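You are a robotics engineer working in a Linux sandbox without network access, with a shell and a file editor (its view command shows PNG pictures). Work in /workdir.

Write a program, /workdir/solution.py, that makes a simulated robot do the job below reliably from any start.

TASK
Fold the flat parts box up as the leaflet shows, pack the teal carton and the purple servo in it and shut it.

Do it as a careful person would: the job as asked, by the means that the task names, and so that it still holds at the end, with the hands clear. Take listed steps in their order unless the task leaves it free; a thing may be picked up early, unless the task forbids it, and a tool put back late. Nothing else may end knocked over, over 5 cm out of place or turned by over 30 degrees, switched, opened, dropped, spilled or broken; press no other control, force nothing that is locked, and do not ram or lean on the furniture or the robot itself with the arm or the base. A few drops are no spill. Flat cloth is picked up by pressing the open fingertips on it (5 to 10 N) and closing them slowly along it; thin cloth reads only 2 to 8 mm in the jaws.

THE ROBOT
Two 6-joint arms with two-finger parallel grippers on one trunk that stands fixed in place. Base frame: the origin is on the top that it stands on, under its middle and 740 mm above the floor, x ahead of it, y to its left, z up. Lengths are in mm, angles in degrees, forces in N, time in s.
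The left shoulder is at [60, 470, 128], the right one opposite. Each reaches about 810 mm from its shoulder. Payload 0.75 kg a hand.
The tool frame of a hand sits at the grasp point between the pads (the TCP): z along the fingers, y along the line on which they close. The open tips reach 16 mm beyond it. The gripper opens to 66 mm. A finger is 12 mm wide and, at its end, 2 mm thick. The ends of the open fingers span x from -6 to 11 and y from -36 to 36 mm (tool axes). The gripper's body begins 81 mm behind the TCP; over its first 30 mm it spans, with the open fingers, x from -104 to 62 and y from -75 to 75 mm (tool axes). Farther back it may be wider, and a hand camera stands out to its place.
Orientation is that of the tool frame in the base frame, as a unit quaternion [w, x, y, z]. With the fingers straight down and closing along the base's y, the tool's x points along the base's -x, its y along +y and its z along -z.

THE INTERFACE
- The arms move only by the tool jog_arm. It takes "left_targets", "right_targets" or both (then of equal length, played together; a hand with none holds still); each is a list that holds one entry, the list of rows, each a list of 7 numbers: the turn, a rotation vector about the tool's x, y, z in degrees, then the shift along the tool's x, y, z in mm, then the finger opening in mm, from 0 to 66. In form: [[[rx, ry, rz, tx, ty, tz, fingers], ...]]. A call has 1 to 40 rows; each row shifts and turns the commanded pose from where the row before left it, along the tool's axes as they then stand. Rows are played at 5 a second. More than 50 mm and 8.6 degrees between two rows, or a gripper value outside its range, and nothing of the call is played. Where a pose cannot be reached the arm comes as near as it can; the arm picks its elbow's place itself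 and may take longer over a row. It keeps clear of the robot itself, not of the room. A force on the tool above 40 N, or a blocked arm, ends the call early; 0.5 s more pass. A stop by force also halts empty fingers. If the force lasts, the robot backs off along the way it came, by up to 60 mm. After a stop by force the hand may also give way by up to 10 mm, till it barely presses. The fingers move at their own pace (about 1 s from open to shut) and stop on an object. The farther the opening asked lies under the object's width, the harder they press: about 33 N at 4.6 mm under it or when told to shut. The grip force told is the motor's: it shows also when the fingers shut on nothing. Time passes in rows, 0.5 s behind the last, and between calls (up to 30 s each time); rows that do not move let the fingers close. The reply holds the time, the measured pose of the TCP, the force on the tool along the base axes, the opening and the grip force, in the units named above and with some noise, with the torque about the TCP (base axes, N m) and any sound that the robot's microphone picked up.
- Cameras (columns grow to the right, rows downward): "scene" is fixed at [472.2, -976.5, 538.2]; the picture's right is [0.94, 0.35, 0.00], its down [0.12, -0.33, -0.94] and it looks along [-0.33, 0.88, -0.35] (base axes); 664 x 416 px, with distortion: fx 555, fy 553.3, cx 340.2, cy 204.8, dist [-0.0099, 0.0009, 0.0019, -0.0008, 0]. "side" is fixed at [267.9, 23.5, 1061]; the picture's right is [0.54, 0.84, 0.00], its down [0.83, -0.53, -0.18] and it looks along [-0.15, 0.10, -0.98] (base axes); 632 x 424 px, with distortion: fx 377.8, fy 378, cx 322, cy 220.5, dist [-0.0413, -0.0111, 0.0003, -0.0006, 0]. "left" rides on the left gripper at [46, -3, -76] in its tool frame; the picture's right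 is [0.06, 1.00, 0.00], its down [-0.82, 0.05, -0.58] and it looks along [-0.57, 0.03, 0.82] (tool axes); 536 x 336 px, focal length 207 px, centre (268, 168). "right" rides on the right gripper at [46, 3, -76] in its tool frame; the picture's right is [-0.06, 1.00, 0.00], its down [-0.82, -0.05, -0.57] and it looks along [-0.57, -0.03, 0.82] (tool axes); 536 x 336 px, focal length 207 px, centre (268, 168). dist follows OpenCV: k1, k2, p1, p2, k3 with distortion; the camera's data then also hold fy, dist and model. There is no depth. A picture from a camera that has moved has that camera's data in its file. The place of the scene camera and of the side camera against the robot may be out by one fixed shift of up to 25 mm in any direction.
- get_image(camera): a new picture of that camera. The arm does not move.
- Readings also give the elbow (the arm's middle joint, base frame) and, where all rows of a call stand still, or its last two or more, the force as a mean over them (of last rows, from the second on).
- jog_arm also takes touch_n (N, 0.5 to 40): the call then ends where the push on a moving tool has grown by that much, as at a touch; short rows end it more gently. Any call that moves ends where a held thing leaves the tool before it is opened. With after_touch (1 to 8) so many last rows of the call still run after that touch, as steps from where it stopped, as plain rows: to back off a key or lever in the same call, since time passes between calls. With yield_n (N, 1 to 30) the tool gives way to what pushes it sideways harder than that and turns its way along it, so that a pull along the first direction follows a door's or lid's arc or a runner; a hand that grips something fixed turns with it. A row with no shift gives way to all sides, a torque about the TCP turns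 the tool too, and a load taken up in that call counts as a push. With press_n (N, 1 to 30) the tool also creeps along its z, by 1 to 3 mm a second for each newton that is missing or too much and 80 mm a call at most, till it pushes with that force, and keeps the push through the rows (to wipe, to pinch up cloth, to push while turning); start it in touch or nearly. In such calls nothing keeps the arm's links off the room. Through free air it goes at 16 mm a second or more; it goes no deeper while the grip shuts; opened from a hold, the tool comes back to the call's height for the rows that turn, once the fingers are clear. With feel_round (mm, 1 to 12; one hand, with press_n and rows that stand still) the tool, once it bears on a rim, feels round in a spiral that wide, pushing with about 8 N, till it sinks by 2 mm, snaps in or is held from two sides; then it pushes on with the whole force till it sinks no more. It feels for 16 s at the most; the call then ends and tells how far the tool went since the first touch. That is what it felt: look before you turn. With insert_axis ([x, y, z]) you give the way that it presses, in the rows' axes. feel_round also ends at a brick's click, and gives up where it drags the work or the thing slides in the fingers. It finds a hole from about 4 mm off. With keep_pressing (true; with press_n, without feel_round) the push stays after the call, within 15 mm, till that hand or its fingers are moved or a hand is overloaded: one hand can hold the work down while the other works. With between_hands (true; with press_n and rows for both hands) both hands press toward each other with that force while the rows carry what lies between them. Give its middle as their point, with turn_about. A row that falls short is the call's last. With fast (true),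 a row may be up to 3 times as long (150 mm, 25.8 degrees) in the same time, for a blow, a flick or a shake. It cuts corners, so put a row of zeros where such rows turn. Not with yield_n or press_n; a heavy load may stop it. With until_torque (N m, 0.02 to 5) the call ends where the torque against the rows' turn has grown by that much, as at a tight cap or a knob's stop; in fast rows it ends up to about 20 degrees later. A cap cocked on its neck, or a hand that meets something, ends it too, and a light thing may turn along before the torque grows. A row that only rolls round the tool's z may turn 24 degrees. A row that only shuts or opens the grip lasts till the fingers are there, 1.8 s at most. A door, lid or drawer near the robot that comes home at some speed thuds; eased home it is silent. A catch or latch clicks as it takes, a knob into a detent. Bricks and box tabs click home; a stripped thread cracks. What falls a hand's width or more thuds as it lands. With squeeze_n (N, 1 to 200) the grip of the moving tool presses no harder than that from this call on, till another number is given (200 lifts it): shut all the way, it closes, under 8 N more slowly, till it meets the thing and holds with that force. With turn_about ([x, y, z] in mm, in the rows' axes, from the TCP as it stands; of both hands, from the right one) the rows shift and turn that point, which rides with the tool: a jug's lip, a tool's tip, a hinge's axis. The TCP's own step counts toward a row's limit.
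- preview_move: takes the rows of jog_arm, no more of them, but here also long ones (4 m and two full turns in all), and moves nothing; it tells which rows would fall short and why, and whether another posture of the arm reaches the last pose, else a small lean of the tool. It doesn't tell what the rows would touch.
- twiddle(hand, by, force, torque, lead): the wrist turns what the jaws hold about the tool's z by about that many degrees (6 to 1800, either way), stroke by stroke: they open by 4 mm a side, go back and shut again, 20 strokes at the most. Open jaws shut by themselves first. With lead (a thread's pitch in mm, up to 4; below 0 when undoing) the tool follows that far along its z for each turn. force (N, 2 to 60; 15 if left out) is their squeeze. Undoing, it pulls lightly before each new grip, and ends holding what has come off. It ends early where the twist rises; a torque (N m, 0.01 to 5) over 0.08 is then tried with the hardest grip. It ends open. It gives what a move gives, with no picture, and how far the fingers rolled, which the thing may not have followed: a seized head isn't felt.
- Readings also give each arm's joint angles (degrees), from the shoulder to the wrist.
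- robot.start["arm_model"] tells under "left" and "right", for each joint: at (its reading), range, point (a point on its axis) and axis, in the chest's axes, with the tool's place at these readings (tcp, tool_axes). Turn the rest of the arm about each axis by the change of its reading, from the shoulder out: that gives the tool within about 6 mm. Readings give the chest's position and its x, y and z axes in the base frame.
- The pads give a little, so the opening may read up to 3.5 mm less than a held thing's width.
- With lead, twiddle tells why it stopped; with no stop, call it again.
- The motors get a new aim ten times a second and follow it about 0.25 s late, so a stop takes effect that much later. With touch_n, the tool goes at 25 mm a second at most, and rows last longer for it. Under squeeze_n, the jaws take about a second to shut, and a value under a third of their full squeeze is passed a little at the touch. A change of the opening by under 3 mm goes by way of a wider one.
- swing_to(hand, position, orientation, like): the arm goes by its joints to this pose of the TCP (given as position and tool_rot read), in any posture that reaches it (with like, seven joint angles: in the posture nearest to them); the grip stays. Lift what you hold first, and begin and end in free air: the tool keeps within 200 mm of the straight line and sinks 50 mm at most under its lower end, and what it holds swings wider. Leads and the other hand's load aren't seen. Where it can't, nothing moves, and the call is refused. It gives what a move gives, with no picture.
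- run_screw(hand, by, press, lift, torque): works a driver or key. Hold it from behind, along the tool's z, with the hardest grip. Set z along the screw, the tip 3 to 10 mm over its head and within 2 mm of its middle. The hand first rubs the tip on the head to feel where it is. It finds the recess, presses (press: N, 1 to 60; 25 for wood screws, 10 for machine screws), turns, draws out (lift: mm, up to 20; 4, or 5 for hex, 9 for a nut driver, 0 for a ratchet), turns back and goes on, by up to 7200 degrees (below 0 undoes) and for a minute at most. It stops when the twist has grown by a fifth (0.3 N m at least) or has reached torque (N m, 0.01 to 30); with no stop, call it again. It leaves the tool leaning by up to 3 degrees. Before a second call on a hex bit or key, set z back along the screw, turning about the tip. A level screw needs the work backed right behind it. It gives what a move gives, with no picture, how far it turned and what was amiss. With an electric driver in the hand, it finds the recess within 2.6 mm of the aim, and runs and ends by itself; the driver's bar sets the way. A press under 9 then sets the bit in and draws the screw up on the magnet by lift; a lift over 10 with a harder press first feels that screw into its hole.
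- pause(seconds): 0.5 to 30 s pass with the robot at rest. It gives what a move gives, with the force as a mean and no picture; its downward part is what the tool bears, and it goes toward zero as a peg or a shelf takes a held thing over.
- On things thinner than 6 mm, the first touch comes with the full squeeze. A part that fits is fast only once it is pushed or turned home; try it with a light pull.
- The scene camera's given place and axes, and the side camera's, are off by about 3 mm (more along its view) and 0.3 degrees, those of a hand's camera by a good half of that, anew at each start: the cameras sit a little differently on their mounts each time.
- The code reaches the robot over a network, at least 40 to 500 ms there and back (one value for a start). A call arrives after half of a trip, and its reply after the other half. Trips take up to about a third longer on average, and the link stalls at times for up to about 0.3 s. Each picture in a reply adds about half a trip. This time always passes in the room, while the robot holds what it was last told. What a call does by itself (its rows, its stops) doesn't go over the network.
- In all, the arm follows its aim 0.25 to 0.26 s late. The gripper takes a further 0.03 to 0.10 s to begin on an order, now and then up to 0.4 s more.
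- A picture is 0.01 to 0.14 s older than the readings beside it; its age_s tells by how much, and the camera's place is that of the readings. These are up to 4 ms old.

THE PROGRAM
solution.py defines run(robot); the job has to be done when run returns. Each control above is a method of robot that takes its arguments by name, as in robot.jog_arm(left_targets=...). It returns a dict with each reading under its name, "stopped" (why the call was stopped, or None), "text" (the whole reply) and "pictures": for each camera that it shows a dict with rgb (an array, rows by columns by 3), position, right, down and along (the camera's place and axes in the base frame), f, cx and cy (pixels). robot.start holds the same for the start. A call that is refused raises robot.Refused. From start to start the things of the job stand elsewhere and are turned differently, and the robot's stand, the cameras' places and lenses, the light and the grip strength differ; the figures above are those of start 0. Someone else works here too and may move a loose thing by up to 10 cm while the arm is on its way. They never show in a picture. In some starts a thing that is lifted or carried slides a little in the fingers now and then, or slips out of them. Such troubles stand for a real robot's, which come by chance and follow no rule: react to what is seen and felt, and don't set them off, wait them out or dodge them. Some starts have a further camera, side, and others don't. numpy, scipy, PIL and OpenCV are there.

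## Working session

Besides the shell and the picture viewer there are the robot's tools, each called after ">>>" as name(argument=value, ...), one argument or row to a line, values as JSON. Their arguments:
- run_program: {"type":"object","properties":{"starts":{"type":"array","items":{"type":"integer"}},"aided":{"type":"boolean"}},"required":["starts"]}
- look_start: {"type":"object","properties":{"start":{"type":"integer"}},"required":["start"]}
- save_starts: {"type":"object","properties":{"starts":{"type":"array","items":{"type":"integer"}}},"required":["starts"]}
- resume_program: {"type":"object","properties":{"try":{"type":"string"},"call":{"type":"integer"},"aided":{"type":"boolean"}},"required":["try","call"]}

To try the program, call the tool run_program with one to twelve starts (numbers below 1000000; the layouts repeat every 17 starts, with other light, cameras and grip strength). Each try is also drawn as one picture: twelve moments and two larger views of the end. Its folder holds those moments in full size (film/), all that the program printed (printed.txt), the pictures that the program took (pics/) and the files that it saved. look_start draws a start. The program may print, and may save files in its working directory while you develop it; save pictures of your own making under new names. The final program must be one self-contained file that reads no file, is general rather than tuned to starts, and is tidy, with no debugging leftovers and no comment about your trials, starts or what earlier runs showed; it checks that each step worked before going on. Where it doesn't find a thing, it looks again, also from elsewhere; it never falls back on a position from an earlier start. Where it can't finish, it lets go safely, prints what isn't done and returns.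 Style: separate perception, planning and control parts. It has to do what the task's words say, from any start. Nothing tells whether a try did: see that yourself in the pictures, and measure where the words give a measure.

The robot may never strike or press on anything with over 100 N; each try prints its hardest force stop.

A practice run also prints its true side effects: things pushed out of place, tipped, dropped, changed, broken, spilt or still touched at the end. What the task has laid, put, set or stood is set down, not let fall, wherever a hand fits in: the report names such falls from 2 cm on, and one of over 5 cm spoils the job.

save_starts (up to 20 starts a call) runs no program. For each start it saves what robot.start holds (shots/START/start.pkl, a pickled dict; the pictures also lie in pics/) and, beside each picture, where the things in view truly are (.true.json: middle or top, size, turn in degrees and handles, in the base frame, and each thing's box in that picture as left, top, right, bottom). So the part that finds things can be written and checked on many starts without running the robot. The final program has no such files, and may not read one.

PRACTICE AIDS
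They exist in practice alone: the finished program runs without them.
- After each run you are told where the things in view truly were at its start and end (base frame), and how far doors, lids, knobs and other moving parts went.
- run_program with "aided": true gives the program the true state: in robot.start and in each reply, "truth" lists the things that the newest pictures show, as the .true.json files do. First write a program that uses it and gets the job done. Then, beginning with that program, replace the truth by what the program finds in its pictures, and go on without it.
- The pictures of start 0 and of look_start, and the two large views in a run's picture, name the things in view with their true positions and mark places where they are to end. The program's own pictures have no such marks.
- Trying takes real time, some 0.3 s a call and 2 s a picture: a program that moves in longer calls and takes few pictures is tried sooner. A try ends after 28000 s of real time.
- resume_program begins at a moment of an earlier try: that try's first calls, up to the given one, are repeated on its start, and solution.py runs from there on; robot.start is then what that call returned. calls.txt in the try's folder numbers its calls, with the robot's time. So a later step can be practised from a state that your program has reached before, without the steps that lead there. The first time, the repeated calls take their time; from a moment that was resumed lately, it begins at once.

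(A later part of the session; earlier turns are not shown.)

>>> run_program(
  starts=[109,112,113,114,117,118,119,120],
  aided=true,
)

```text
start 109: the program ran to its end; ended at 999 s after 655 calls; force stops 3, the hardest at 48 N; side effects: none; picture: runs/086_start109/film.png
truly, at the start (base frame, mm): flat parts box middle [85.0, -232.0, 2.0], turned 166.0 degrees; teal carton middle [14.0, 109.0, 8.0], turned -81.0 degrees; flat parts box inside top [85.0, -234.0, 3.0], turned 166.0 degrees; purple servo middle [157.0, 245.0, 10.0], turned -11.0 degrees; box leaflet middle [411.0, -149.0, 133.0], turned -88.0 degrees; flat parts box inner wall middle [129.0, -63.0, 2.0], turned to -0.0 degrees (shut 90.0, open 0.0); flat parts box left front ear middle [229.0, -158.0, 2.0], turned to -0.0 degrees (shut 90.0, open 0.0); flat parts box wall top middle [121.0, -94.0, 2.0], turned to -0.0 degrees (shut 90.0, open 0.0); red t-shirt middle [337.0, 247.0, 40.0]; flat parts box front wall middle [113.0, -125.0, 2.0], turned to -0.0 degrees (shut 90.0, open 0.0); flat parts box left side middle [202.0, -263.0, 2.0], turned to -0.0 degrees (shut 90.0, open 0.0); white basket middle [325.0, 265.0, 30.0], turned -90.0 degrees; flat parts box left back ear middle [175.0, -367.0, 2.0], turned to 0.0 degrees (shut 90.0, open 0.0); flat parts box right front ear middle [-4.0, -98.0, 2.0], turned to -0.0 degrees (shut 90.0, open 0.0); flat parts box left lid wing middle [136.0, -473.0, 2.0], turned to 0.0 degrees (shut 90.0, open 0.0); flat parts box back wall middle [58.0, -340.0, 2.0], turned to -0.0 degrees (shut 90.0, open 0.0)
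truly, at the end (base frame, mm): flat parts box middle [166.0, -8.0, 2.0], turned 174.0 degrees; teal carton middle [132.0, 15.0, 11.0], turned -8.0 degrees; flat parts box inside top [166.0, -9.0, 3.0], turned 174.0 degrees; purple servo middle [207.0, 8.0, 13.0], turned -11.0 degrees; flat parts box wall top middle [175.0, 70.0, 59.0], turned to 93.7 degrees (shut 90.0, open 0.0); flat parts box lid flap middle [174.0, 62.0, 37.0], turned to 88.4 degrees (shut 90.0, open 0.0); flat parts box front wall middle [175.0, 74.0, 31.0], turned to 89.5 degrees (shut 90.0, open 0.0); flat parts box inner wall middle [175.0, 67.0, 30.0], turned to 85.5 degrees (shut 90.0, open 0.0); flat parts box left front ear middle [236.0, 63.0, 30.0], turned to 89.6 degrees (shut 90.0, open 0.0); flat parts box right front ear middle [114.0, 77.0, 30.0], turned to 89.6 degrees (shut 90.0, open 0.0); flat parts box lid middle [166.0, -15.0, 61.0], turned to 91.3 degrees (shut 90.0, open 0.0); flat parts box back wall middle [157.0, -90.0, 31.0], turned to 87.8 degrees (shut 90.0, open 0.0); flat parts box left back ear middle [219.0, -92.0, 30.0], turned to 89.5 degrees (shut 90.0, open 0.0); flat parts box right back ear middle [97.0, -79.0, 30.0], turned to 89.5 degrees (shut 90.0, open 0.0); flat parts box left lid wing middle [251.0, -20.0, 38.0], turned to 94.9 degrees (shut 90.0, open 0.0); flat parts box right lid wing middle [79.0, -2.0, 38.0], turned to 89.2 degrees (shut 90.0, open 0.0)
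truly, parts that move: flat parts box inner wall turns from 90 (shut) to 0 (open) degrees: -0 at the start, -0 to 108.5 on the way, 85.5 at the end; flat parts box left front ear turns from 90 (shut) to 0 (open) degrees: -0 at the start, -78.9 to 154.2 on the way, 89.6 at the end; flat parts box wall top turns from 90 (shut) to 0 (open) degrees: -0 at the start, -0 to 98.5 on the way, 93.7 at the end; flat parts box front wall turns from 90 (shut) to 0 (open) degrees: -0 at the start, -0 to 90.5 on the way, 89.5 at the end; flat parts box left side turns from 90 (shut) to 0 (open) degrees: -0 at the start, -0 to 161.7 on the way, 91.2 at the end; flat parts box left back ear turns from 90 (shut) to 0 (open) degrees: 0 at the start, -78.8 to 162.7 on the way, 89.5 at the end; flat parts box right front ear turns from 90 (shut) to 0 (open) degrees: -0 at the start, -39.2 to 154.3 on the way, 89.6 at the end; flat parts box left lid wing turns from 90 (shut) to 0 (open) degrees: 0 at the start, 0 to 172 on the way, 94.9 at the end

start 112: the program ran to its end; ended at 1005 s after 633 calls; force stops 3, the hardest at 49 N; side effects: none; picture: runs/086_start112/film.png
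truly, at the start (base frame, mm): flat parts box middle [100.0, -156.0, 2.0], turned -177.0 degrees; teal carton middle [80.0, 209.0, 8.0], turned -31.0 degrees; flat parts box inside top [100.0, -157.0, 3.0], turned -177.0 degrees; purple servo middle [123.0, 84.0, 10.0], turned -149.0 degrees; red t-shirt middle [337.0, 247.0, 40.0]; box leaflet middle [481.0, -187.0, 133.0], turned -102.0 degrees; white basket middle [325.0, 265.0, 30.0], turned -90.0 degrees; flat parts box left side middle [220.0, -150.0, 2.0], turned to 0.0 degrees (shut 90.0, open 0.0); flat parts box left back ear middle [225.0, -258.0, 2.0], turned to 0.0 degrees (shut 90.0, open 0.0); flat parts box left front ear middle [216.0, -43.0, 2.0], turned to -0.0 degrees (shut 90.0, open 0.0); flat parts box left lid wing middle [219.0, -370.0, 2.0], turned to 0.0 degrees (shut 90.0, open 0.0); flat parts box back wall middle [105.0, -266.0, 2.0], turned to -0.0 degrees (shut 90.0, open 0.0); flat parts box inner wall middle [92.0, 19.0, 2.0], turned to -0.0 degrees (shut 90.0, open 0.0); flat parts box wall top middle [94.0, -13.0, 2.0], turned to -0.0 degrees (shut 90.0, open 0.0); flat parts box front wall middle [95.0, -45.0, 2.0], turned to -0.0 degrees (shut 90.0, open 0.0); flat parts box lid middle [109.0, -372.0, 2.0], turned to 0.0 degrees (shut 90.0, open 0.0)
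truly, at the end (base frame, mm): flat parts box middle [187.0, 18.0, 2.0], turned 171.0 degrees; teal carton middle [156.0, 39.0, 11.0], turned -12.0 degrees; flat parts box inside top [187.0, 16.0, 3.0], turned 171.0 degrees; purple servo middle [228.0, 25.0, 13.0], turned 168.0 degrees; flat parts box wall top middle [200.0, 95.0, 60.0], turned to 83.9 degrees (shut 90.0, open 0.0); flat parts box lid flap middle [198.0, 87.0, 37.0], turned to 88.3 degrees (shut 90.0, open 0.0); flat parts box front wall middle [200.0, 98.0, 31.0], turned to 89.5 degrees (shut 90.0, open 0.0); flat parts box inner wall middle [199.0, 91.0, 32.0], turned to 95.4 degrees (shut 90.0, open 0.0); flat parts box left front ear middle [260.0, 85.0, 30.0], turned to 89.6 degrees (shut 90.0, open 0.0); flat parts box right front ear middle [138.0, 105.0, 31.0], turned to 89.6 degrees (shut 90.0, open 0.0); flat parts box lid middle [186.0, 10.0, 61.0], turned to 91.4 degrees (shut 90.0, open 0.0); flat parts box back wall middle [174.0, -64.0, 31.0], turned to 87.8 degrees (shut 90.0, open 0.0); flat parts box right back ear middle [113.0, -50.0, 31.0], turned to 89.5 degrees (shut 90.0, open 0.0); flat parts box left back ear middle [236.0, -70.0, 30.0], turned to 89.5 degrees (shut 90.0, open 0.0); flat parts box left lid wing middle [272.0, 0.0, 38.0], turned to 92.5 degrees (shut 90.0, open 0.0); red t-shirt middle [350.0, 251.0, 39.0]
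truly, parts that move: flat parts box left side turns from 90 (shut) to 0 (open) degrees: 0 at the start, 0 to 161.7 on the way, 90.9 at the end; flat parts box left back ear turns from 90 (shut) to 0 (open) degrees: 0 at the start, -78.8 to 163.9 on the way, 89.5 at the end; flat parts box left front ear turns from 90 (shut) to 0 (open) degrees: -0 at the start, -78.8 to 154 on the way, 89.6 at the end; flat parts box left lid wing turns from 90 (shut) to 0 (open) degrees: 0 at the start, 0 to 168.1 on the way, 92.5 at the end; flat parts box back wall turns from 90 (shut) to 0 (open) degrees: -0 at the start, -3.2 to 90.7 on the way, 87.8 at the end; flat parts box inner wall turns from 90 (shut) to 0 (open) degrees: -0 at the start, -0 to 107.9 on the way, 95.4 at the end; flat parts box wall top turns from 90 (shut) to 0 (open) degrees: -0 at the start, -0 to 96.8 on the way, 83.9 at the end; flat parts box front wall turns from 90 (shut) to 0 (open) degrees: -0 at the start, -0 to 90.5 on the way, 89.5 at the end

start 113: the program ran to its end; ended at 1552 s after 990 calls; force stops 3, the hardest at 45 N; side effects: tee basket white was pushed out of place; post box roll is still touched; picture: runs/086_start113/film.png
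truly, at the start (base frame, mm): flat parts box middle [43.0, -183.0, 2.0], turned 154.0 degrees; teal carton middle [48.0, 259.0, 8.0], turned -149.0 degrees; flat parts box inside top [42.0, -184.0, 3.0], turned 154.0 degrees; purple servo middle [77.0, 79.0, 10.0], turned 63.0 degrees; box leaflet middle [411.0, -232.0, 133.0], turned -102.0 degrees; flat parts box left back ear middle [104.0, -332.0, 2.0], turned to 0.0 degrees (shut 90.0, open 0.0); red t-shirt middle [287.0, 197.0, 40.0]; white basket middle [275.0, 215.0, 30.0], turned -90.0 degrees; flat parts box left side middle [151.0, -236.0, 2.0], turned to -0.0 degrees (shut 90.0, open 0.0); folded blue t-shirt middle [270.0, -728.0, 31.0], turned -89.0 degrees; flat parts box left lid wing middle [44.0, -428.0, 2.0], turned to 0.0 degrees (shut 90.0, open 0.0); folded blue t-shirt middle [278.0, -723.0, 10.0], turned -91.0 degrees; teal t-shirt middle [508.0, -737.0, 40.0]; flat parts box left front ear middle [199.0, -139.0, 2.0], turned to -0.0 degrees (shut 90.0, open 0.0)
truly, at the end (base frame, mm): flat parts box middle [190.0, 50.0, 22.0], turned 173.0 degrees; teal carton middle [161.0, 77.0, 26.0], turned -10.0 degrees; flat parts box inside top [190.0, 49.0, 24.0], turned 173.0 degrees; purple servo middle [245.0, 67.0, 28.0], turned 173.0 degrees; flat parts box wall top middle [202.0, 140.0, 58.0], turned to 95.0 degrees (shut 90.0, open 0.0); flat parts box inner wall middle [200.0, 129.0, 31.0], turned to 84.3 degrees (shut 90.0, open 0.0); flat parts box front wall middle [201.0, 136.0, 29.0], turned to 89.5 degrees (shut 90.0, open 0.0); flat parts box right front ear middle [139.0, 140.0, 30.0], turned to 89.6 degrees (shut 90.0, open 0.0); flat parts box left front ear middle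 [262.0, 125.0, 30.0], turned to 89.6 degrees (shut 90.0, open 0.0); flat parts box right side middle [100.0, 69.0, 50.0], turned to 89.9 degrees (shut 90.0, open 0.0); flat parts box left side middle [282.0, 46.0, 50.0], turned to 90.9 degrees (shut 90.0, open 0.0); flat parts box lid flap middle [172.0, -95.0, 245.0], turned to 76.1 degrees (shut 90.0, open 0.0); flat parts box right back ear middle [120.0, -11.0, 70.0], turned to 88.3 degrees (shut 90.0, open 0.0); flat parts box left back ear middle [243.0, -26.0, 70.0], turned to 89.9 degrees (shut 90.0, open 0.0); flat parts box back wall middle [178.0, -47.0, 65.0], turned to 35.5 degrees (shut 90.0, open 0.0); flat parts box lid middle [173.0, -90.0, 160.0], turned to 20.4 degrees (shut 90.0, open 0.0)
truly, parts that move: flat parts box left back ear turns from 90 (shut) to 0 (open) degrees: 0 at the start, -78.8 to 165.2 on the way, 89.9 at the end; flat parts box left side turns from 90 (shut) to 0 (open) degrees: -0 at the start, -0 to 161.2 on the way, 90.9 at the end; flat parts box left lid wing turns from 90 (shut) to 0 (open) degrees: 0 at the start, -0.2 to 158.7 on the way, 91.1 at the end; flat parts box left front ear turns from 90 (shut) to 0 (open) degrees: -0 at the start, -78.8 to 153.1 on the way, 89.6 at the end; flat parts box back wall turns from 90 (shut) to 0 (open) degrees: -0 at the start, -3.5 to 90.5 on the way, 35.5 at the end; flat parts box front wall turns from 90 (shut) to 0 (open) degrees: -0 at the start, -0 to 90.5 on the way, 89.5 at the end; flat parts box wall top turns from 90 (shut) to 0 (open) degrees: -0 at the start, -0 to 97.3 on the way, 95 at the end; flat parts box lid turns from 90 (shut) to 0 (open) degrees: -0 at the start, -2.4 to 95.9 on the way, 20.4 at the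 end

start 114: the program ran to its end; ended at 923 s after 549 calls; force stops 0; side effects: none; picture: runs/086_start114/film.png
truly, at the start (base frame, mm): flat parts box middle [150.0, -128.0, 2.0], turned 172.0 degrees; teal carton middle [18.0, 239.0, 8.0], turned 15.0 degrees; flat parts box inside top [150.0, -130.0, 3.0], turned 172.0 degrees; purple servo middle [119.0, 213.0, 10.0], turned -28.0 degrees; red t-shirt middle [337.0, 247.0, 40.0]; flat parts box left front ear middle [285.0, -39.0, 2.0], turned to -0.0 degrees (shut 90.0, open 0.0); white basket middle [325.0, 265.0, 30.0], turned -90.0 degrees; flat parts box left side middle [270.0, -146.0, 2.0], turned to 0.0 degrees (shut 90.0, open 0.0); box leaflet middle [475.0, -232.0, 133.0], turned -89.0 degrees; flat parts box front wall middle [167.0, -19.0, 2.0], turned to -0.0 degrees (shut 90.0, open 0.0); flat parts box wall top middle [171.0, 13.0, 2.0], turned to -0.0 degrees (shut 90.0, open 0.0); flat parts box left back ear middle [254.0, -252.0, 2.0], turned to 0.0 degrees (shut 90.0, open 0.0); flat parts box inner wall middle [176.0, 45.0, 2.0], turned to -0.0 degrees (shut 90.0, open 0.0); flat parts box back wall middle [134.0, -238.0, 2.0], turned to -0.0 degrees (shut 90.0, open 0.0); flat parts box right front ear middle [47.0, -4.0, 2.0], turned to -0.0 degrees (shut 90.0, open 0.0); flat parts box left lid wing middle [227.0, -362.0, 2.0], turned to 0.0 degrees (shut 90.0, open 0.0)
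truly, at the end (base frame, mm): flat parts box middle [145.0, 6.0, 2.0], turned 180.0 degrees; teal carton middle [114.0, 16.0, 11.0], turned 176.0 degrees; flat parts box inside top [145.0, 4.0, 3.0], turned 180.0 degrees; purple servo middle [185.0, 23.0, 13.0], turned 3.0 degrees; flat parts box wall top middle [146.0, 84.0, 60.0], turned to 80.9 degrees (shut 90.0, open 0.0); flat parts box front wall middle [146.0, 87.0, 31.0], turned to 89.6 degrees (shut 90.0, open 0.0); flat parts box inner wall middle [146.0, 80.0, 32.0], turned to 98.3 degrees (shut 90.0, open 0.0); flat parts box lid flap middle [146.0, 76.0, 33.0], turned to 87.0 degrees (shut 90.0, open 0.0); flat parts box right front ear middle [84.0, 85.0, 31.0], turned to 89.6 degrees (shut 90.0, open 0.0); flat parts box left front ear middle [207.0, 84.0, 30.0], turned to 89.6 degrees (shut 90.0, open 0.0); flat parts box lid middle [145.0, -1.0, 59.0], turned to 92.8 degrees (shut 90.0, open 0.0); flat parts box back wall middle [145.0, -77.0, 31.0], turned to 87.9 degrees (shut 90.0, open 0.0); flat parts box right lid wing middle [59.0, 2.0, 36.0], turned to 93.1 degrees (shut 90.0, open 0.0); flat parts box left lid wing middle [231.0, 1.0, 36.0], turned to 94.3 degrees (shut 90.0, open 0.0); flat parts box left side middle [236.0, 5.0, 31.0], turned to 91.0 degrees (shut 90.0, open 0.0); flat parts box right side middle [54.0, 6.0, 31.0], turned to 89.5 degrees (shut 90.0, open 0.0)
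truly, parts that move: flat parts box left front ear turns from 90 (shut) to 0 (open) degrees: -0 at the start, -76.2 to 155.9 on the way, 89.6 at the end; flat parts box left side turns from 90 (shut) to 0 (open) degrees: 0 at the start, 0 to 160.4 on the way, 91 at the end; flat parts box front wall turns from 90 (shut) to 0 (open) degrees: -0 at the start, -0.3 to 90.6 on the way, 89.6 at the end; flat parts box wall top turns from 90 (shut) to 0 (open) degrees: -0 at the start, -0 to 96.6 on the way, 80.9 at the end; flat parts box left back ear turns from 90 (shut) to 0 (open) degrees: 0 at the start, -76.2 to 155.5 on the way, 89.5 at the end; flat parts box inner wall turns from 90 (shut) to 0 (open) degrees: -0 at the start, -0 to 108 on the way, 98.3 at the end; flat parts box back wall turns from 90 (shut) to 0 (open) degrees: -0 at the start, -3.2 to 90.4 on the way, 87.9 at the end; flat parts box right front ear turns from 90 (shut) to 0 (open) degrees: -0 at the start, -37.9 to 153.1 on the way, 89.6 at the end

start 117: the program ran to its end; ended at 1033 s after 673 calls; force stops 6, the hardest at 145 N; side effects: post box lid is still touched; post box flap is still touched; picture: runs/086_start117/film.png
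truly, at the start (base frame, mm): flat parts box middle [136.0, -226.0, 2.0], turned 178.0 degrees; teal carton middle [133.0, 76.0, 8.0], turned 170.0 degrees; flat parts box inside top [136.0, -227.0, 3.0], turned 178.0 degrees; purple servo middle [107.0, 202.0, 10.0], turned 166.0 degrees; box leaflet middle [420.0, -307.0, 133.0], turned -88.0 degrees; flat parts box left front ear middle [260.0, -122.0, 2.0], turned to -0.0 degrees (shut 90.0, open 0.0); red t-shirt middle [337.0, 247.0, 40.0]; flat parts box inner wall middle [141.0, -51.0, 2.0], turned to -0.0 degrees (shut 90.0, open 0.0); white basket middle [325.0, 265.0, 30.0], turned -90.0 degrees; flat parts box wall top middle [140.0, -83.0, 2.0], turned to -0.0 degrees (shut 90.0, open 0.0); flat parts box left back ear middle [253.0, -337.0, 2.0], turned to 0.0 degrees (shut 90.0, open 0.0); flat parts box left lid wing middle [238.0, -449.0, 2.0], turned to 0.0 degrees (shut 90.0, open 0.0); flat parts box front wall middle [139.0, -115.0, 2.0], turned to -0.0 degrees (shut 90.0, open 0.0); flat parts box left side middle [256.0, -230.0, 2.0], turned to 0.0 degrees (shut 90.0, open 0.0); flat parts box back wall middle [132.0, -336.0, 2.0], turned to -0.0 degrees (shut 90.0, open 0.0); flat parts box lid middle [129.0, -442.0, 2.0], turned to 0.0 degrees (shut 90.0, open 0.0)
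truly, at the end (base frame, mm): flat parts box middle [168.0, 37.0, 2.0], turned 179.0 degrees; teal carton middle [136.0, 45.0, 11.0], turned 177.0 degrees; flat parts box inside top [168.0, 35.0, 3.0], turned 179.0 degrees; purple servo middle [216.0, 48.0, 13.0], turned -176.0 degrees; flat parts box lid middle [165.0, -95.0, 103.0], turned to 66.6 degrees (shut 90.0, open 0.0); flat parts box lid flap middle [165.0, -69.0, 186.0], turned to 72.5 degrees (shut 90.0, open 0.0); flat parts box left lid wing middle [251.0, -74.0, 106.0], turned to 92.9 degrees (shut 90.0, open 0.0); flat parts box left back ear middle [228.0, -43.0, 30.0], turned to 89.5 degrees (shut 90.0, open 0.0); flat parts box right lid wing middle [79.0, -70.0, 106.0], turned to 92.7 degrees (shut 90.0, open 0.0); flat parts box back wall middle [165.0, -71.0, 14.0], turned to 25.2 degrees (shut 90.0, open 0.0); flat parts box right back ear middle [104.0, -41.0, 31.0], turned to 87.7 degrees (shut 90.0, open 0.0); flat parts box left side middle [259.0, 35.0, 31.0], turned to 91.1 degrees (shut 90.0, open 0.0); flat parts box right side middle [76.0, 39.0, 31.0], turned to 89.8 degrees (shut 90.0, open 0.0); flat parts box wall top middle [170.0, 115.0, 59.0], turned to 94.7 degrees (shut 90.0, open 0.0); flat parts box inner wall middle [170.0, 112.0, 30.0], turned to 84.5 degrees (shut 90.0, open 0.0); flat parts box front wall middle [170.0, 119.0, 31.0], turned to 89.6 degrees (shut 90.0, open 0.0)
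truly, parts that move: flat parts box left front ear turns from 90 (shut) to 0 (open) degrees: -0 at the start, -76.8 to 160.3 on the way, 89.6 at the end; flat parts box inner wall turns from 90 (shut) to 0 (open) degrees: -0 at the start, -0 to 108.3 on the way, 84.5 at the end; flat parts box wall top turns from 90 (shut) to 0 (open) degrees: -0 at the start, -0 to 97 on the way, 94.7 at the end; flat parts box left back ear turns from 90 (shut) to 0 (open) degrees: 0 at the start, -76.8 to 172 on the way, 89.5 at the end; flat parts box left lid wing turns from 90 (shut) to 0 (open) degrees: 0 at the start, -0.1 to 165.7 on the way, 92.9 at the end; flat parts box front wall turns from 90 (shut) to 0 (open) degrees: -0 at the start, -0.1 to 90.5 on the way, 89.6 at the end; flat parts box left side turns from 90 (shut) to 0 (open) degrees: 0 at the start, 0 to 160.6 on the way, 91.1 at the end; flat parts box back wall turns from 90 (shut) to 0 (open) degrees: -0 at the start, -2.8 to 90.8 on the way, 25.2 at the end

start 118: the program ran to its end; ended at 819 s after 539 calls; force stops 2, the hardest at 50 N; side effects: none; picture: runs/086_start118/film.png
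truly, at the start (base frame, mm): flat parts box middle [117.0, -163.0, 2.0], turned -179.0 degrees; teal carton middle [146.0, 144.0, 8.0], turned -62.0 degrees; flat parts box inside top [117.0, -165.0, 3.0], turned -179.0 degrees; purple servo middle [2.0, 213.0, 10.0], turned 125.0 degrees; red t-shirt middle [337.0, 247.0, 40.0]; white basket middle [325.0, 265.0, 30.0], turned -90.0 degrees; box leaflet middle [458.0, -215.0, 133.0], turned -110.0 degrees; flat parts box left front ear middle [236.0, -55.0, 2.0], turned to -0.0 degrees (shut 90.0, open 0.0); flat parts box left side middle [238.0, -162.0, 2.0], turned to 0.0 degrees (shut 90.0, open 0.0); flat parts box left back ear middle [239.0, -270.0, 2.0], turned to 0.0 degrees (shut 90.0, open 0.0); flat parts box front wall middle [116.0, -53.0, 2.0], turned to -0.0 degrees (shut 90.0, open 0.0); flat parts box wall top middle [116.0, -20.0, 2.0], turned to -0.0 degrees (shut 90.0, open 0.0); flat parts box inner wall middle [115.0, 12.0, 2.0], turned to -0.0 degrees (shut 90.0, open 0.0); flat parts box back wall middle [118.0, -274.0, 2.0], turned to -0.0 degrees (shut 90.0, open 0.0); flat parts box left lid wing middle [229.0, -382.0, 2.0], turned to 0.0 degrees (shut 90.0, open 0.0); flat parts box right front ear middle [-5.0, -57.0, 2.0], turned to -0.0 degrees (shut 90.0, open 0.0)
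truly, at the end (base frame, mm): flat parts box middle [150.0, 10.0, 2.0], turned 176.0 degrees; teal carton middle [121.0, 22.0, 11.0], turned -3.0 degrees; flat parts box inside top [150.0, 9.0, 3.0], turned 176.0 degrees; purple servo middle [190.0, 19.0, 13.0], turned 178.0 degrees; flat parts box wall top middle [155.0, 89.0, 60.0], turned to 81.9 degrees (shut 90.0, open 0.0); flat parts box front wall middle [156.0, 92.0, 31.0], turned to 89.6 degrees (shut 90.0, open 0.0); flat parts box inner wall middle [155.0, 85.0, 32.0], turned to 97.3 degrees (shut 90.0, open 0.0); flat parts box lid flap middle [155.0, 80.0, 31.0], turned to 86.3 degrees (shut 90.0, open 0.0); flat parts box right front ear middle [93.0, 93.0, 31.0], turned to 89.6 degrees (shut 90.0, open 0.0); flat parts box left front ear middle [217.0, 84.0, 30.0], turned to 89.6 degrees (shut 90.0, open 0.0); flat parts box lid middle [149.0, 3.0, 58.0], turned to 93.6 degrees (shut 90.0, open 0.0); flat parts box right lid wing middle [63.0, 12.0, 35.0], turned to 91.3 degrees (shut 90.0, open 0.0); flat parts box right side middle [58.0, 17.0, 31.0], turned to 89.7 degrees (shut 90.0, open 0.0); flat parts box left lid wing middle [236.0, 0.0, 35.0], turned to 91.6 degrees (shut 90.0, open 0.0); flat parts box left side middle [240.0, 4.0, 31.0], turned to 91.2 degrees (shut 90.0, open 0.0); flat parts box back wall middle [144.0, -72.0, 31.0], turned to 87.9 degrees (shut 90.0, open 0.0)
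truly, parts that move: flat parts box left front ear turns from 90 (shut) to 0 (open) degrees: -0 at the start, -78.9 to 154.4 on the way, 89.6 at the end; flat parts box left side turns from 90 (shut) to 0 (open) degrees: 0 at the start, 0 to 161.6 on the way, 91.2 at the end; flat parts box left back ear turns from 90 (shut) to 0 (open) degrees: 0 at the start, -78.9 to 159.3 on the way, 89.5 at the end; flat parts box front wall turns from 90 (shut) to 0 (open) degrees: -0 at the start, -0.1 to 90.5 on the way, 89.6 at the end; flat parts box wall top turns from 90 (shut) to 0 (open) degrees: -0 at the start, -0 to 97.3 on the way, 81.9 at the end; flat parts box inner wall turns from 90 (shut) to 0 (open) degrees: -0 at the start, -0 to 108.4 on the way, 97.3 at the end; flat parts box back wall turns from 90 (shut) to 0 (open) degrees: -0 at the start, -2.9 to 90.5 on the way, 87.9 at the end; flat parts box left lid wing turns from 90 (shut) to 0 (open) degrees: 0 at the start, 0 to 157 on the way, 91.6 at the end

start 119: the program ran to its end; ended at 935 s after 598 calls; force stops 3, the hardest at 47 N; side effects: none; picture: runs/086_start119/film.png
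truly, at the start (base frame, mm): flat parts box middle [27.0, 209.0, 2.0], turned -16.0 degrees; teal carton middle [113.0, -177.0, 8.0], turned -47.0 degrees; flat parts box inside top [28.0, 210.0, 3.0], turned -16.0 degrees; purple servo middle [115.0, -29.0, 10.0], turned -61.0 degrees; flat parts box right lid wing middle [192.0, 391.0, 2.0], turned to 0.0 degrees (shut 90.0, open 0.0); flat parts box right back ear middle [172.0, 280.0, 2.0], turned to 0.0 degrees (shut 90.0, open 0.0); flat parts box lid flap middle [113.0, 514.0, 2.0], turned to 0.0 degrees (shut 90.0, open 0.0); flat parts box lid middle [86.0, 417.0, 2.0], turned to 0.0 degrees (shut 90.0, open 0.0); flat parts box back wall middle [57.0, 315.0, 2.0], turned to -0.0 degrees (shut 90.0, open 0.0); flat parts box right side middle [144.0, 176.0, 2.0], turned to -0.0 degrees (shut 90.0, open 0.0)
truly, at the end (base frame, mm): flat parts box middle [147.0, -7.0, 2.0], turned 1.0 degrees; teal carton middle [119.0, -11.0, 11.0], turned -178.0 degrees; flat parts box inside top [147.0, -5.0, 3.0], turned 1.0 degrees; purple servo middle [189.0, -15.0, 13.0], turned -176.0 degrees; flat parts box wall top middle [148.0, -86.0, 60.0], turned to 80.8 degrees (shut 90.0, open 0.0); flat parts box lid flap middle [148.0, -77.0, 35.0], turned to 87.7 degrees (shut 90.0, open 0.0); flat parts box front wall middle [148.0, -89.0, 31.0], turned to 89.6 degrees (shut 90.0, open 0.0); flat parts box inner wall middle [148.0, -82.0, 32.0], turned to 98.4 degrees (shut 90.0, open 0.0); flat parts box left front ear middle [86.0, -87.0, 31.0], turned to 89.6 degrees (shut 90.0, open 0.0); flat parts box right front ear middle [210.0, -84.0, 30.0], turned to 89.6 degrees (shut 90.0, open 0.0); flat parts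 box lid middle [146.0, 0.0, 60.0], turned to 92.1 degrees (shut 90.0, open 0.0); flat parts box left lid wing middle [59.0, -5.0, 37.0], turned to 88.3 degrees (shut 90.0, open 0.0); flat parts box right lid wing middle [232.0, -2.0, 37.0], turned to 93.4 degrees (shut 90.0, open 0.0); flat parts box left side middle [55.0, -9.0, 31.0], turned to 89.7 degrees (shut 90.0, open 0.0); flat parts box right side middle [237.0, -5.0, 31.0], turned to 91.0 degrees (shut 90.0, open 0.0); flat parts box back wall middle [145.0, 76.0, 31.0], turned to 87.8 degrees (shut 90.0, open 0.0)
truly, parts that move: flat parts box right lid wing turns from 90 (shut) to 0 (open) degrees: 0 at the start, 0 to 167.1 on the way, 93.4 at the end; flat parts box right back ear turns from 90 (shut) to 0 (open) degrees: 0 at the start, -73.3 to 156.7 on the way, 89.5 at the end; flat parts box lid flap turns from 90 (shut) to 0 (open) degrees: 0 at the start, -29.8 to 132 on the way, 87.7 at the end; flat parts box lid turns from 90 (shut) to 0 (open) degrees: 0 at the start, -0.8 to 97.1 on the way, 92.1 at the end; flat parts box back wall turns from 90 (shut) to 0 (open) degrees: -0 at the start, -3.8 to 90.6 on the way, 87.8 at the end; flat parts box right side turns from 90 (shut) to 0 (open) degrees: -0 at the start, -0 to 159.5 on the way, 91 at the end; flat parts box right front ear turns from 90 (shut) to 0 (open) degrees: -0 at the start, -73.4 to 149 on the way, 89.6 at the end; flat parts box front wall turns from 90 (shut) to 0 (open) degrees: -0 at the start, -0 to 90.5 on the way, 89.6 at the end

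start 120: the program ran to its end; ended at 1111 s after 729 calls; force stops 9, the hardest at 48 N; side effects: none; picture: runs/086_start120/film.png
truly, at the start (base frame, mm): flat parts box middle [151.0, -194.0, 2.0], turned 153.0 degrees; teal carton middle [103.0, 222.0, 8.0], turned -6.0 degrees; flat parts box inside top [150.0, -195.0, 3.0], turned 153.0 degrees; purple servo middle [7.0, 257.0, 10.0], turned 93.0 degrees; box leaflet middle [451.0, -183.0, 133.0], turned -107.0 degrees; flat parts box inner wall middle [231.0, -38.0, 2.0], turned to -0.0 degrees (shut 90.0, open 0.0); flat parts box left front ear middle [307.0, -153.0, 2.0], turned to -0.0 degrees (shut 90.0, open 0.0); flat parts box left side middle [258.0, -249.0, 2.0], turned to 0.0 degrees (shut 90.0, open 0.0); flat parts box wall top middle [216.0, -66.0, 2.0], turned to -0.0 degrees (shut 90.0, open 0.0); red t-shirt middle [337.0, 297.0, 40.0]; flat parts box front wall middle [201.0, -95.0, 2.0], turned to -0.0 degrees (shut 90.0, open 0.0); white basket middle [325.0, 315.0, 30.0], turned -90.0 degrees; flat parts box left back ear middle [209.0, -344.0, 2.0], turned to 0.0 degrees (shut 90.0, open 0.0); flat parts box right front ear middle [93.0, -43.0, 2.0], turned to -0.0 degrees (shut 90.0, open 0.0); flat parts box back wall middle [100.0, -292.0, 2.0], turned to -0.0 degrees (shut 90.0, open 0.0); flat parts box right side middle [43.0, -138.0, 2.0], turned to -0.0 degrees (shut 90.0, open 0.0)
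truly, at the end (base frame, mm): flat parts box middle [170.0, 7.0, 2.0], turned 177.0 degrees; teal carton middle [138.0, 20.0, 11.0], turned -7.0 degrees; flat parts box inside top [170.0, 5.0, 3.0], turned 177.0 degrees; purple servo middle [212.0, 14.0, 13.0], turned 174.0 degrees; flat parts box wall top middle [174.0, 85.0, 60.0], turned to 83.5 degrees (shut 90.0, open 0.0); flat parts box lid flap middle [174.0, 77.0, 38.0], turned to 88.5 degrees (shut 90.0, open 0.0); flat parts box front wall middle [174.0, 89.0, 31.0], turned to 89.6 degrees (shut 90.0, open 0.0); flat parts box inner wall middle [174.0, 82.0, 32.0], turned to 95.7 degrees (shut 90.0, open 0.0); flat parts box left front ear middle [236.0, 83.0, 30.0], turned to 89.6 degrees (shut 90.0, open 0.0); flat parts box right front ear middle [112.0, 88.0, 30.0], turned to 89.6 degrees (shut 90.0, open 0.0); flat parts box lid middle [170.0, 0.0, 61.0], turned to 91.3 degrees (shut 90.0, open 0.0); flat parts box back wall middle [167.0, -76.0, 31.0], turned to 87.8 degrees (shut 90.0, open 0.0); flat parts box right back ear middle [105.0, -69.0, 30.0], turned to 89.5 degrees (shut 90.0, open 0.0); flat parts box left lid wing middle [254.0, 0.0, 39.0], turned to 97.2 degrees (shut 90.0, open 0.0); flat parts box left back ear middle [228.0, -74.0, 30.0], turned to 89.5 degrees (shut 90.0, open 0.0); flat parts box right lid wing middle [85.0, 8.0, 38.0], turned to 94.5 degrees (shut 90.0, open 0.0)
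truly, parts that move: flat parts box inner wall turns from 90 (shut) to 0 (open) degrees: -0 at the start, -0 to 108.8 on the way, 95.7 at the end; flat parts box left front ear turns from 90 (shut) to 0 (open) degrees: -0 at the start, -68.6 to 148.2 on the way, 89.6 at the end; flat parts box left side turns from 90 (shut) to 0 (open) degrees: 0 at the start, 0 to 159.5 on the way, 91 at the end; flat parts box wall top turns from 90 (shut) to 0 (open) degrees: -0 at the start, -0 to 97.3 on the way, 83.5 at the end; flat parts box front wall turns from 90 (shut) to 0 (open) degrees: -0 at the start, -0 to 90.6 on the way, 89.6 at the end; flat parts box left back ear turns from 90 (shut) to 0 (open) degrees: 0 at the start, -68.9 to 164.4 on the way, 89.5 at the end; flat parts box right front ear turns from 90 (shut) to 0 (open) degrees: -0 at the start, -69.6 to 157.1 on the way, 89.6 at the end; flat parts box back wall turns from 90 (shut) to 0 (open) degrees: -0 at the start, -3 to 90.7 on the way, 87.8 at the end
```

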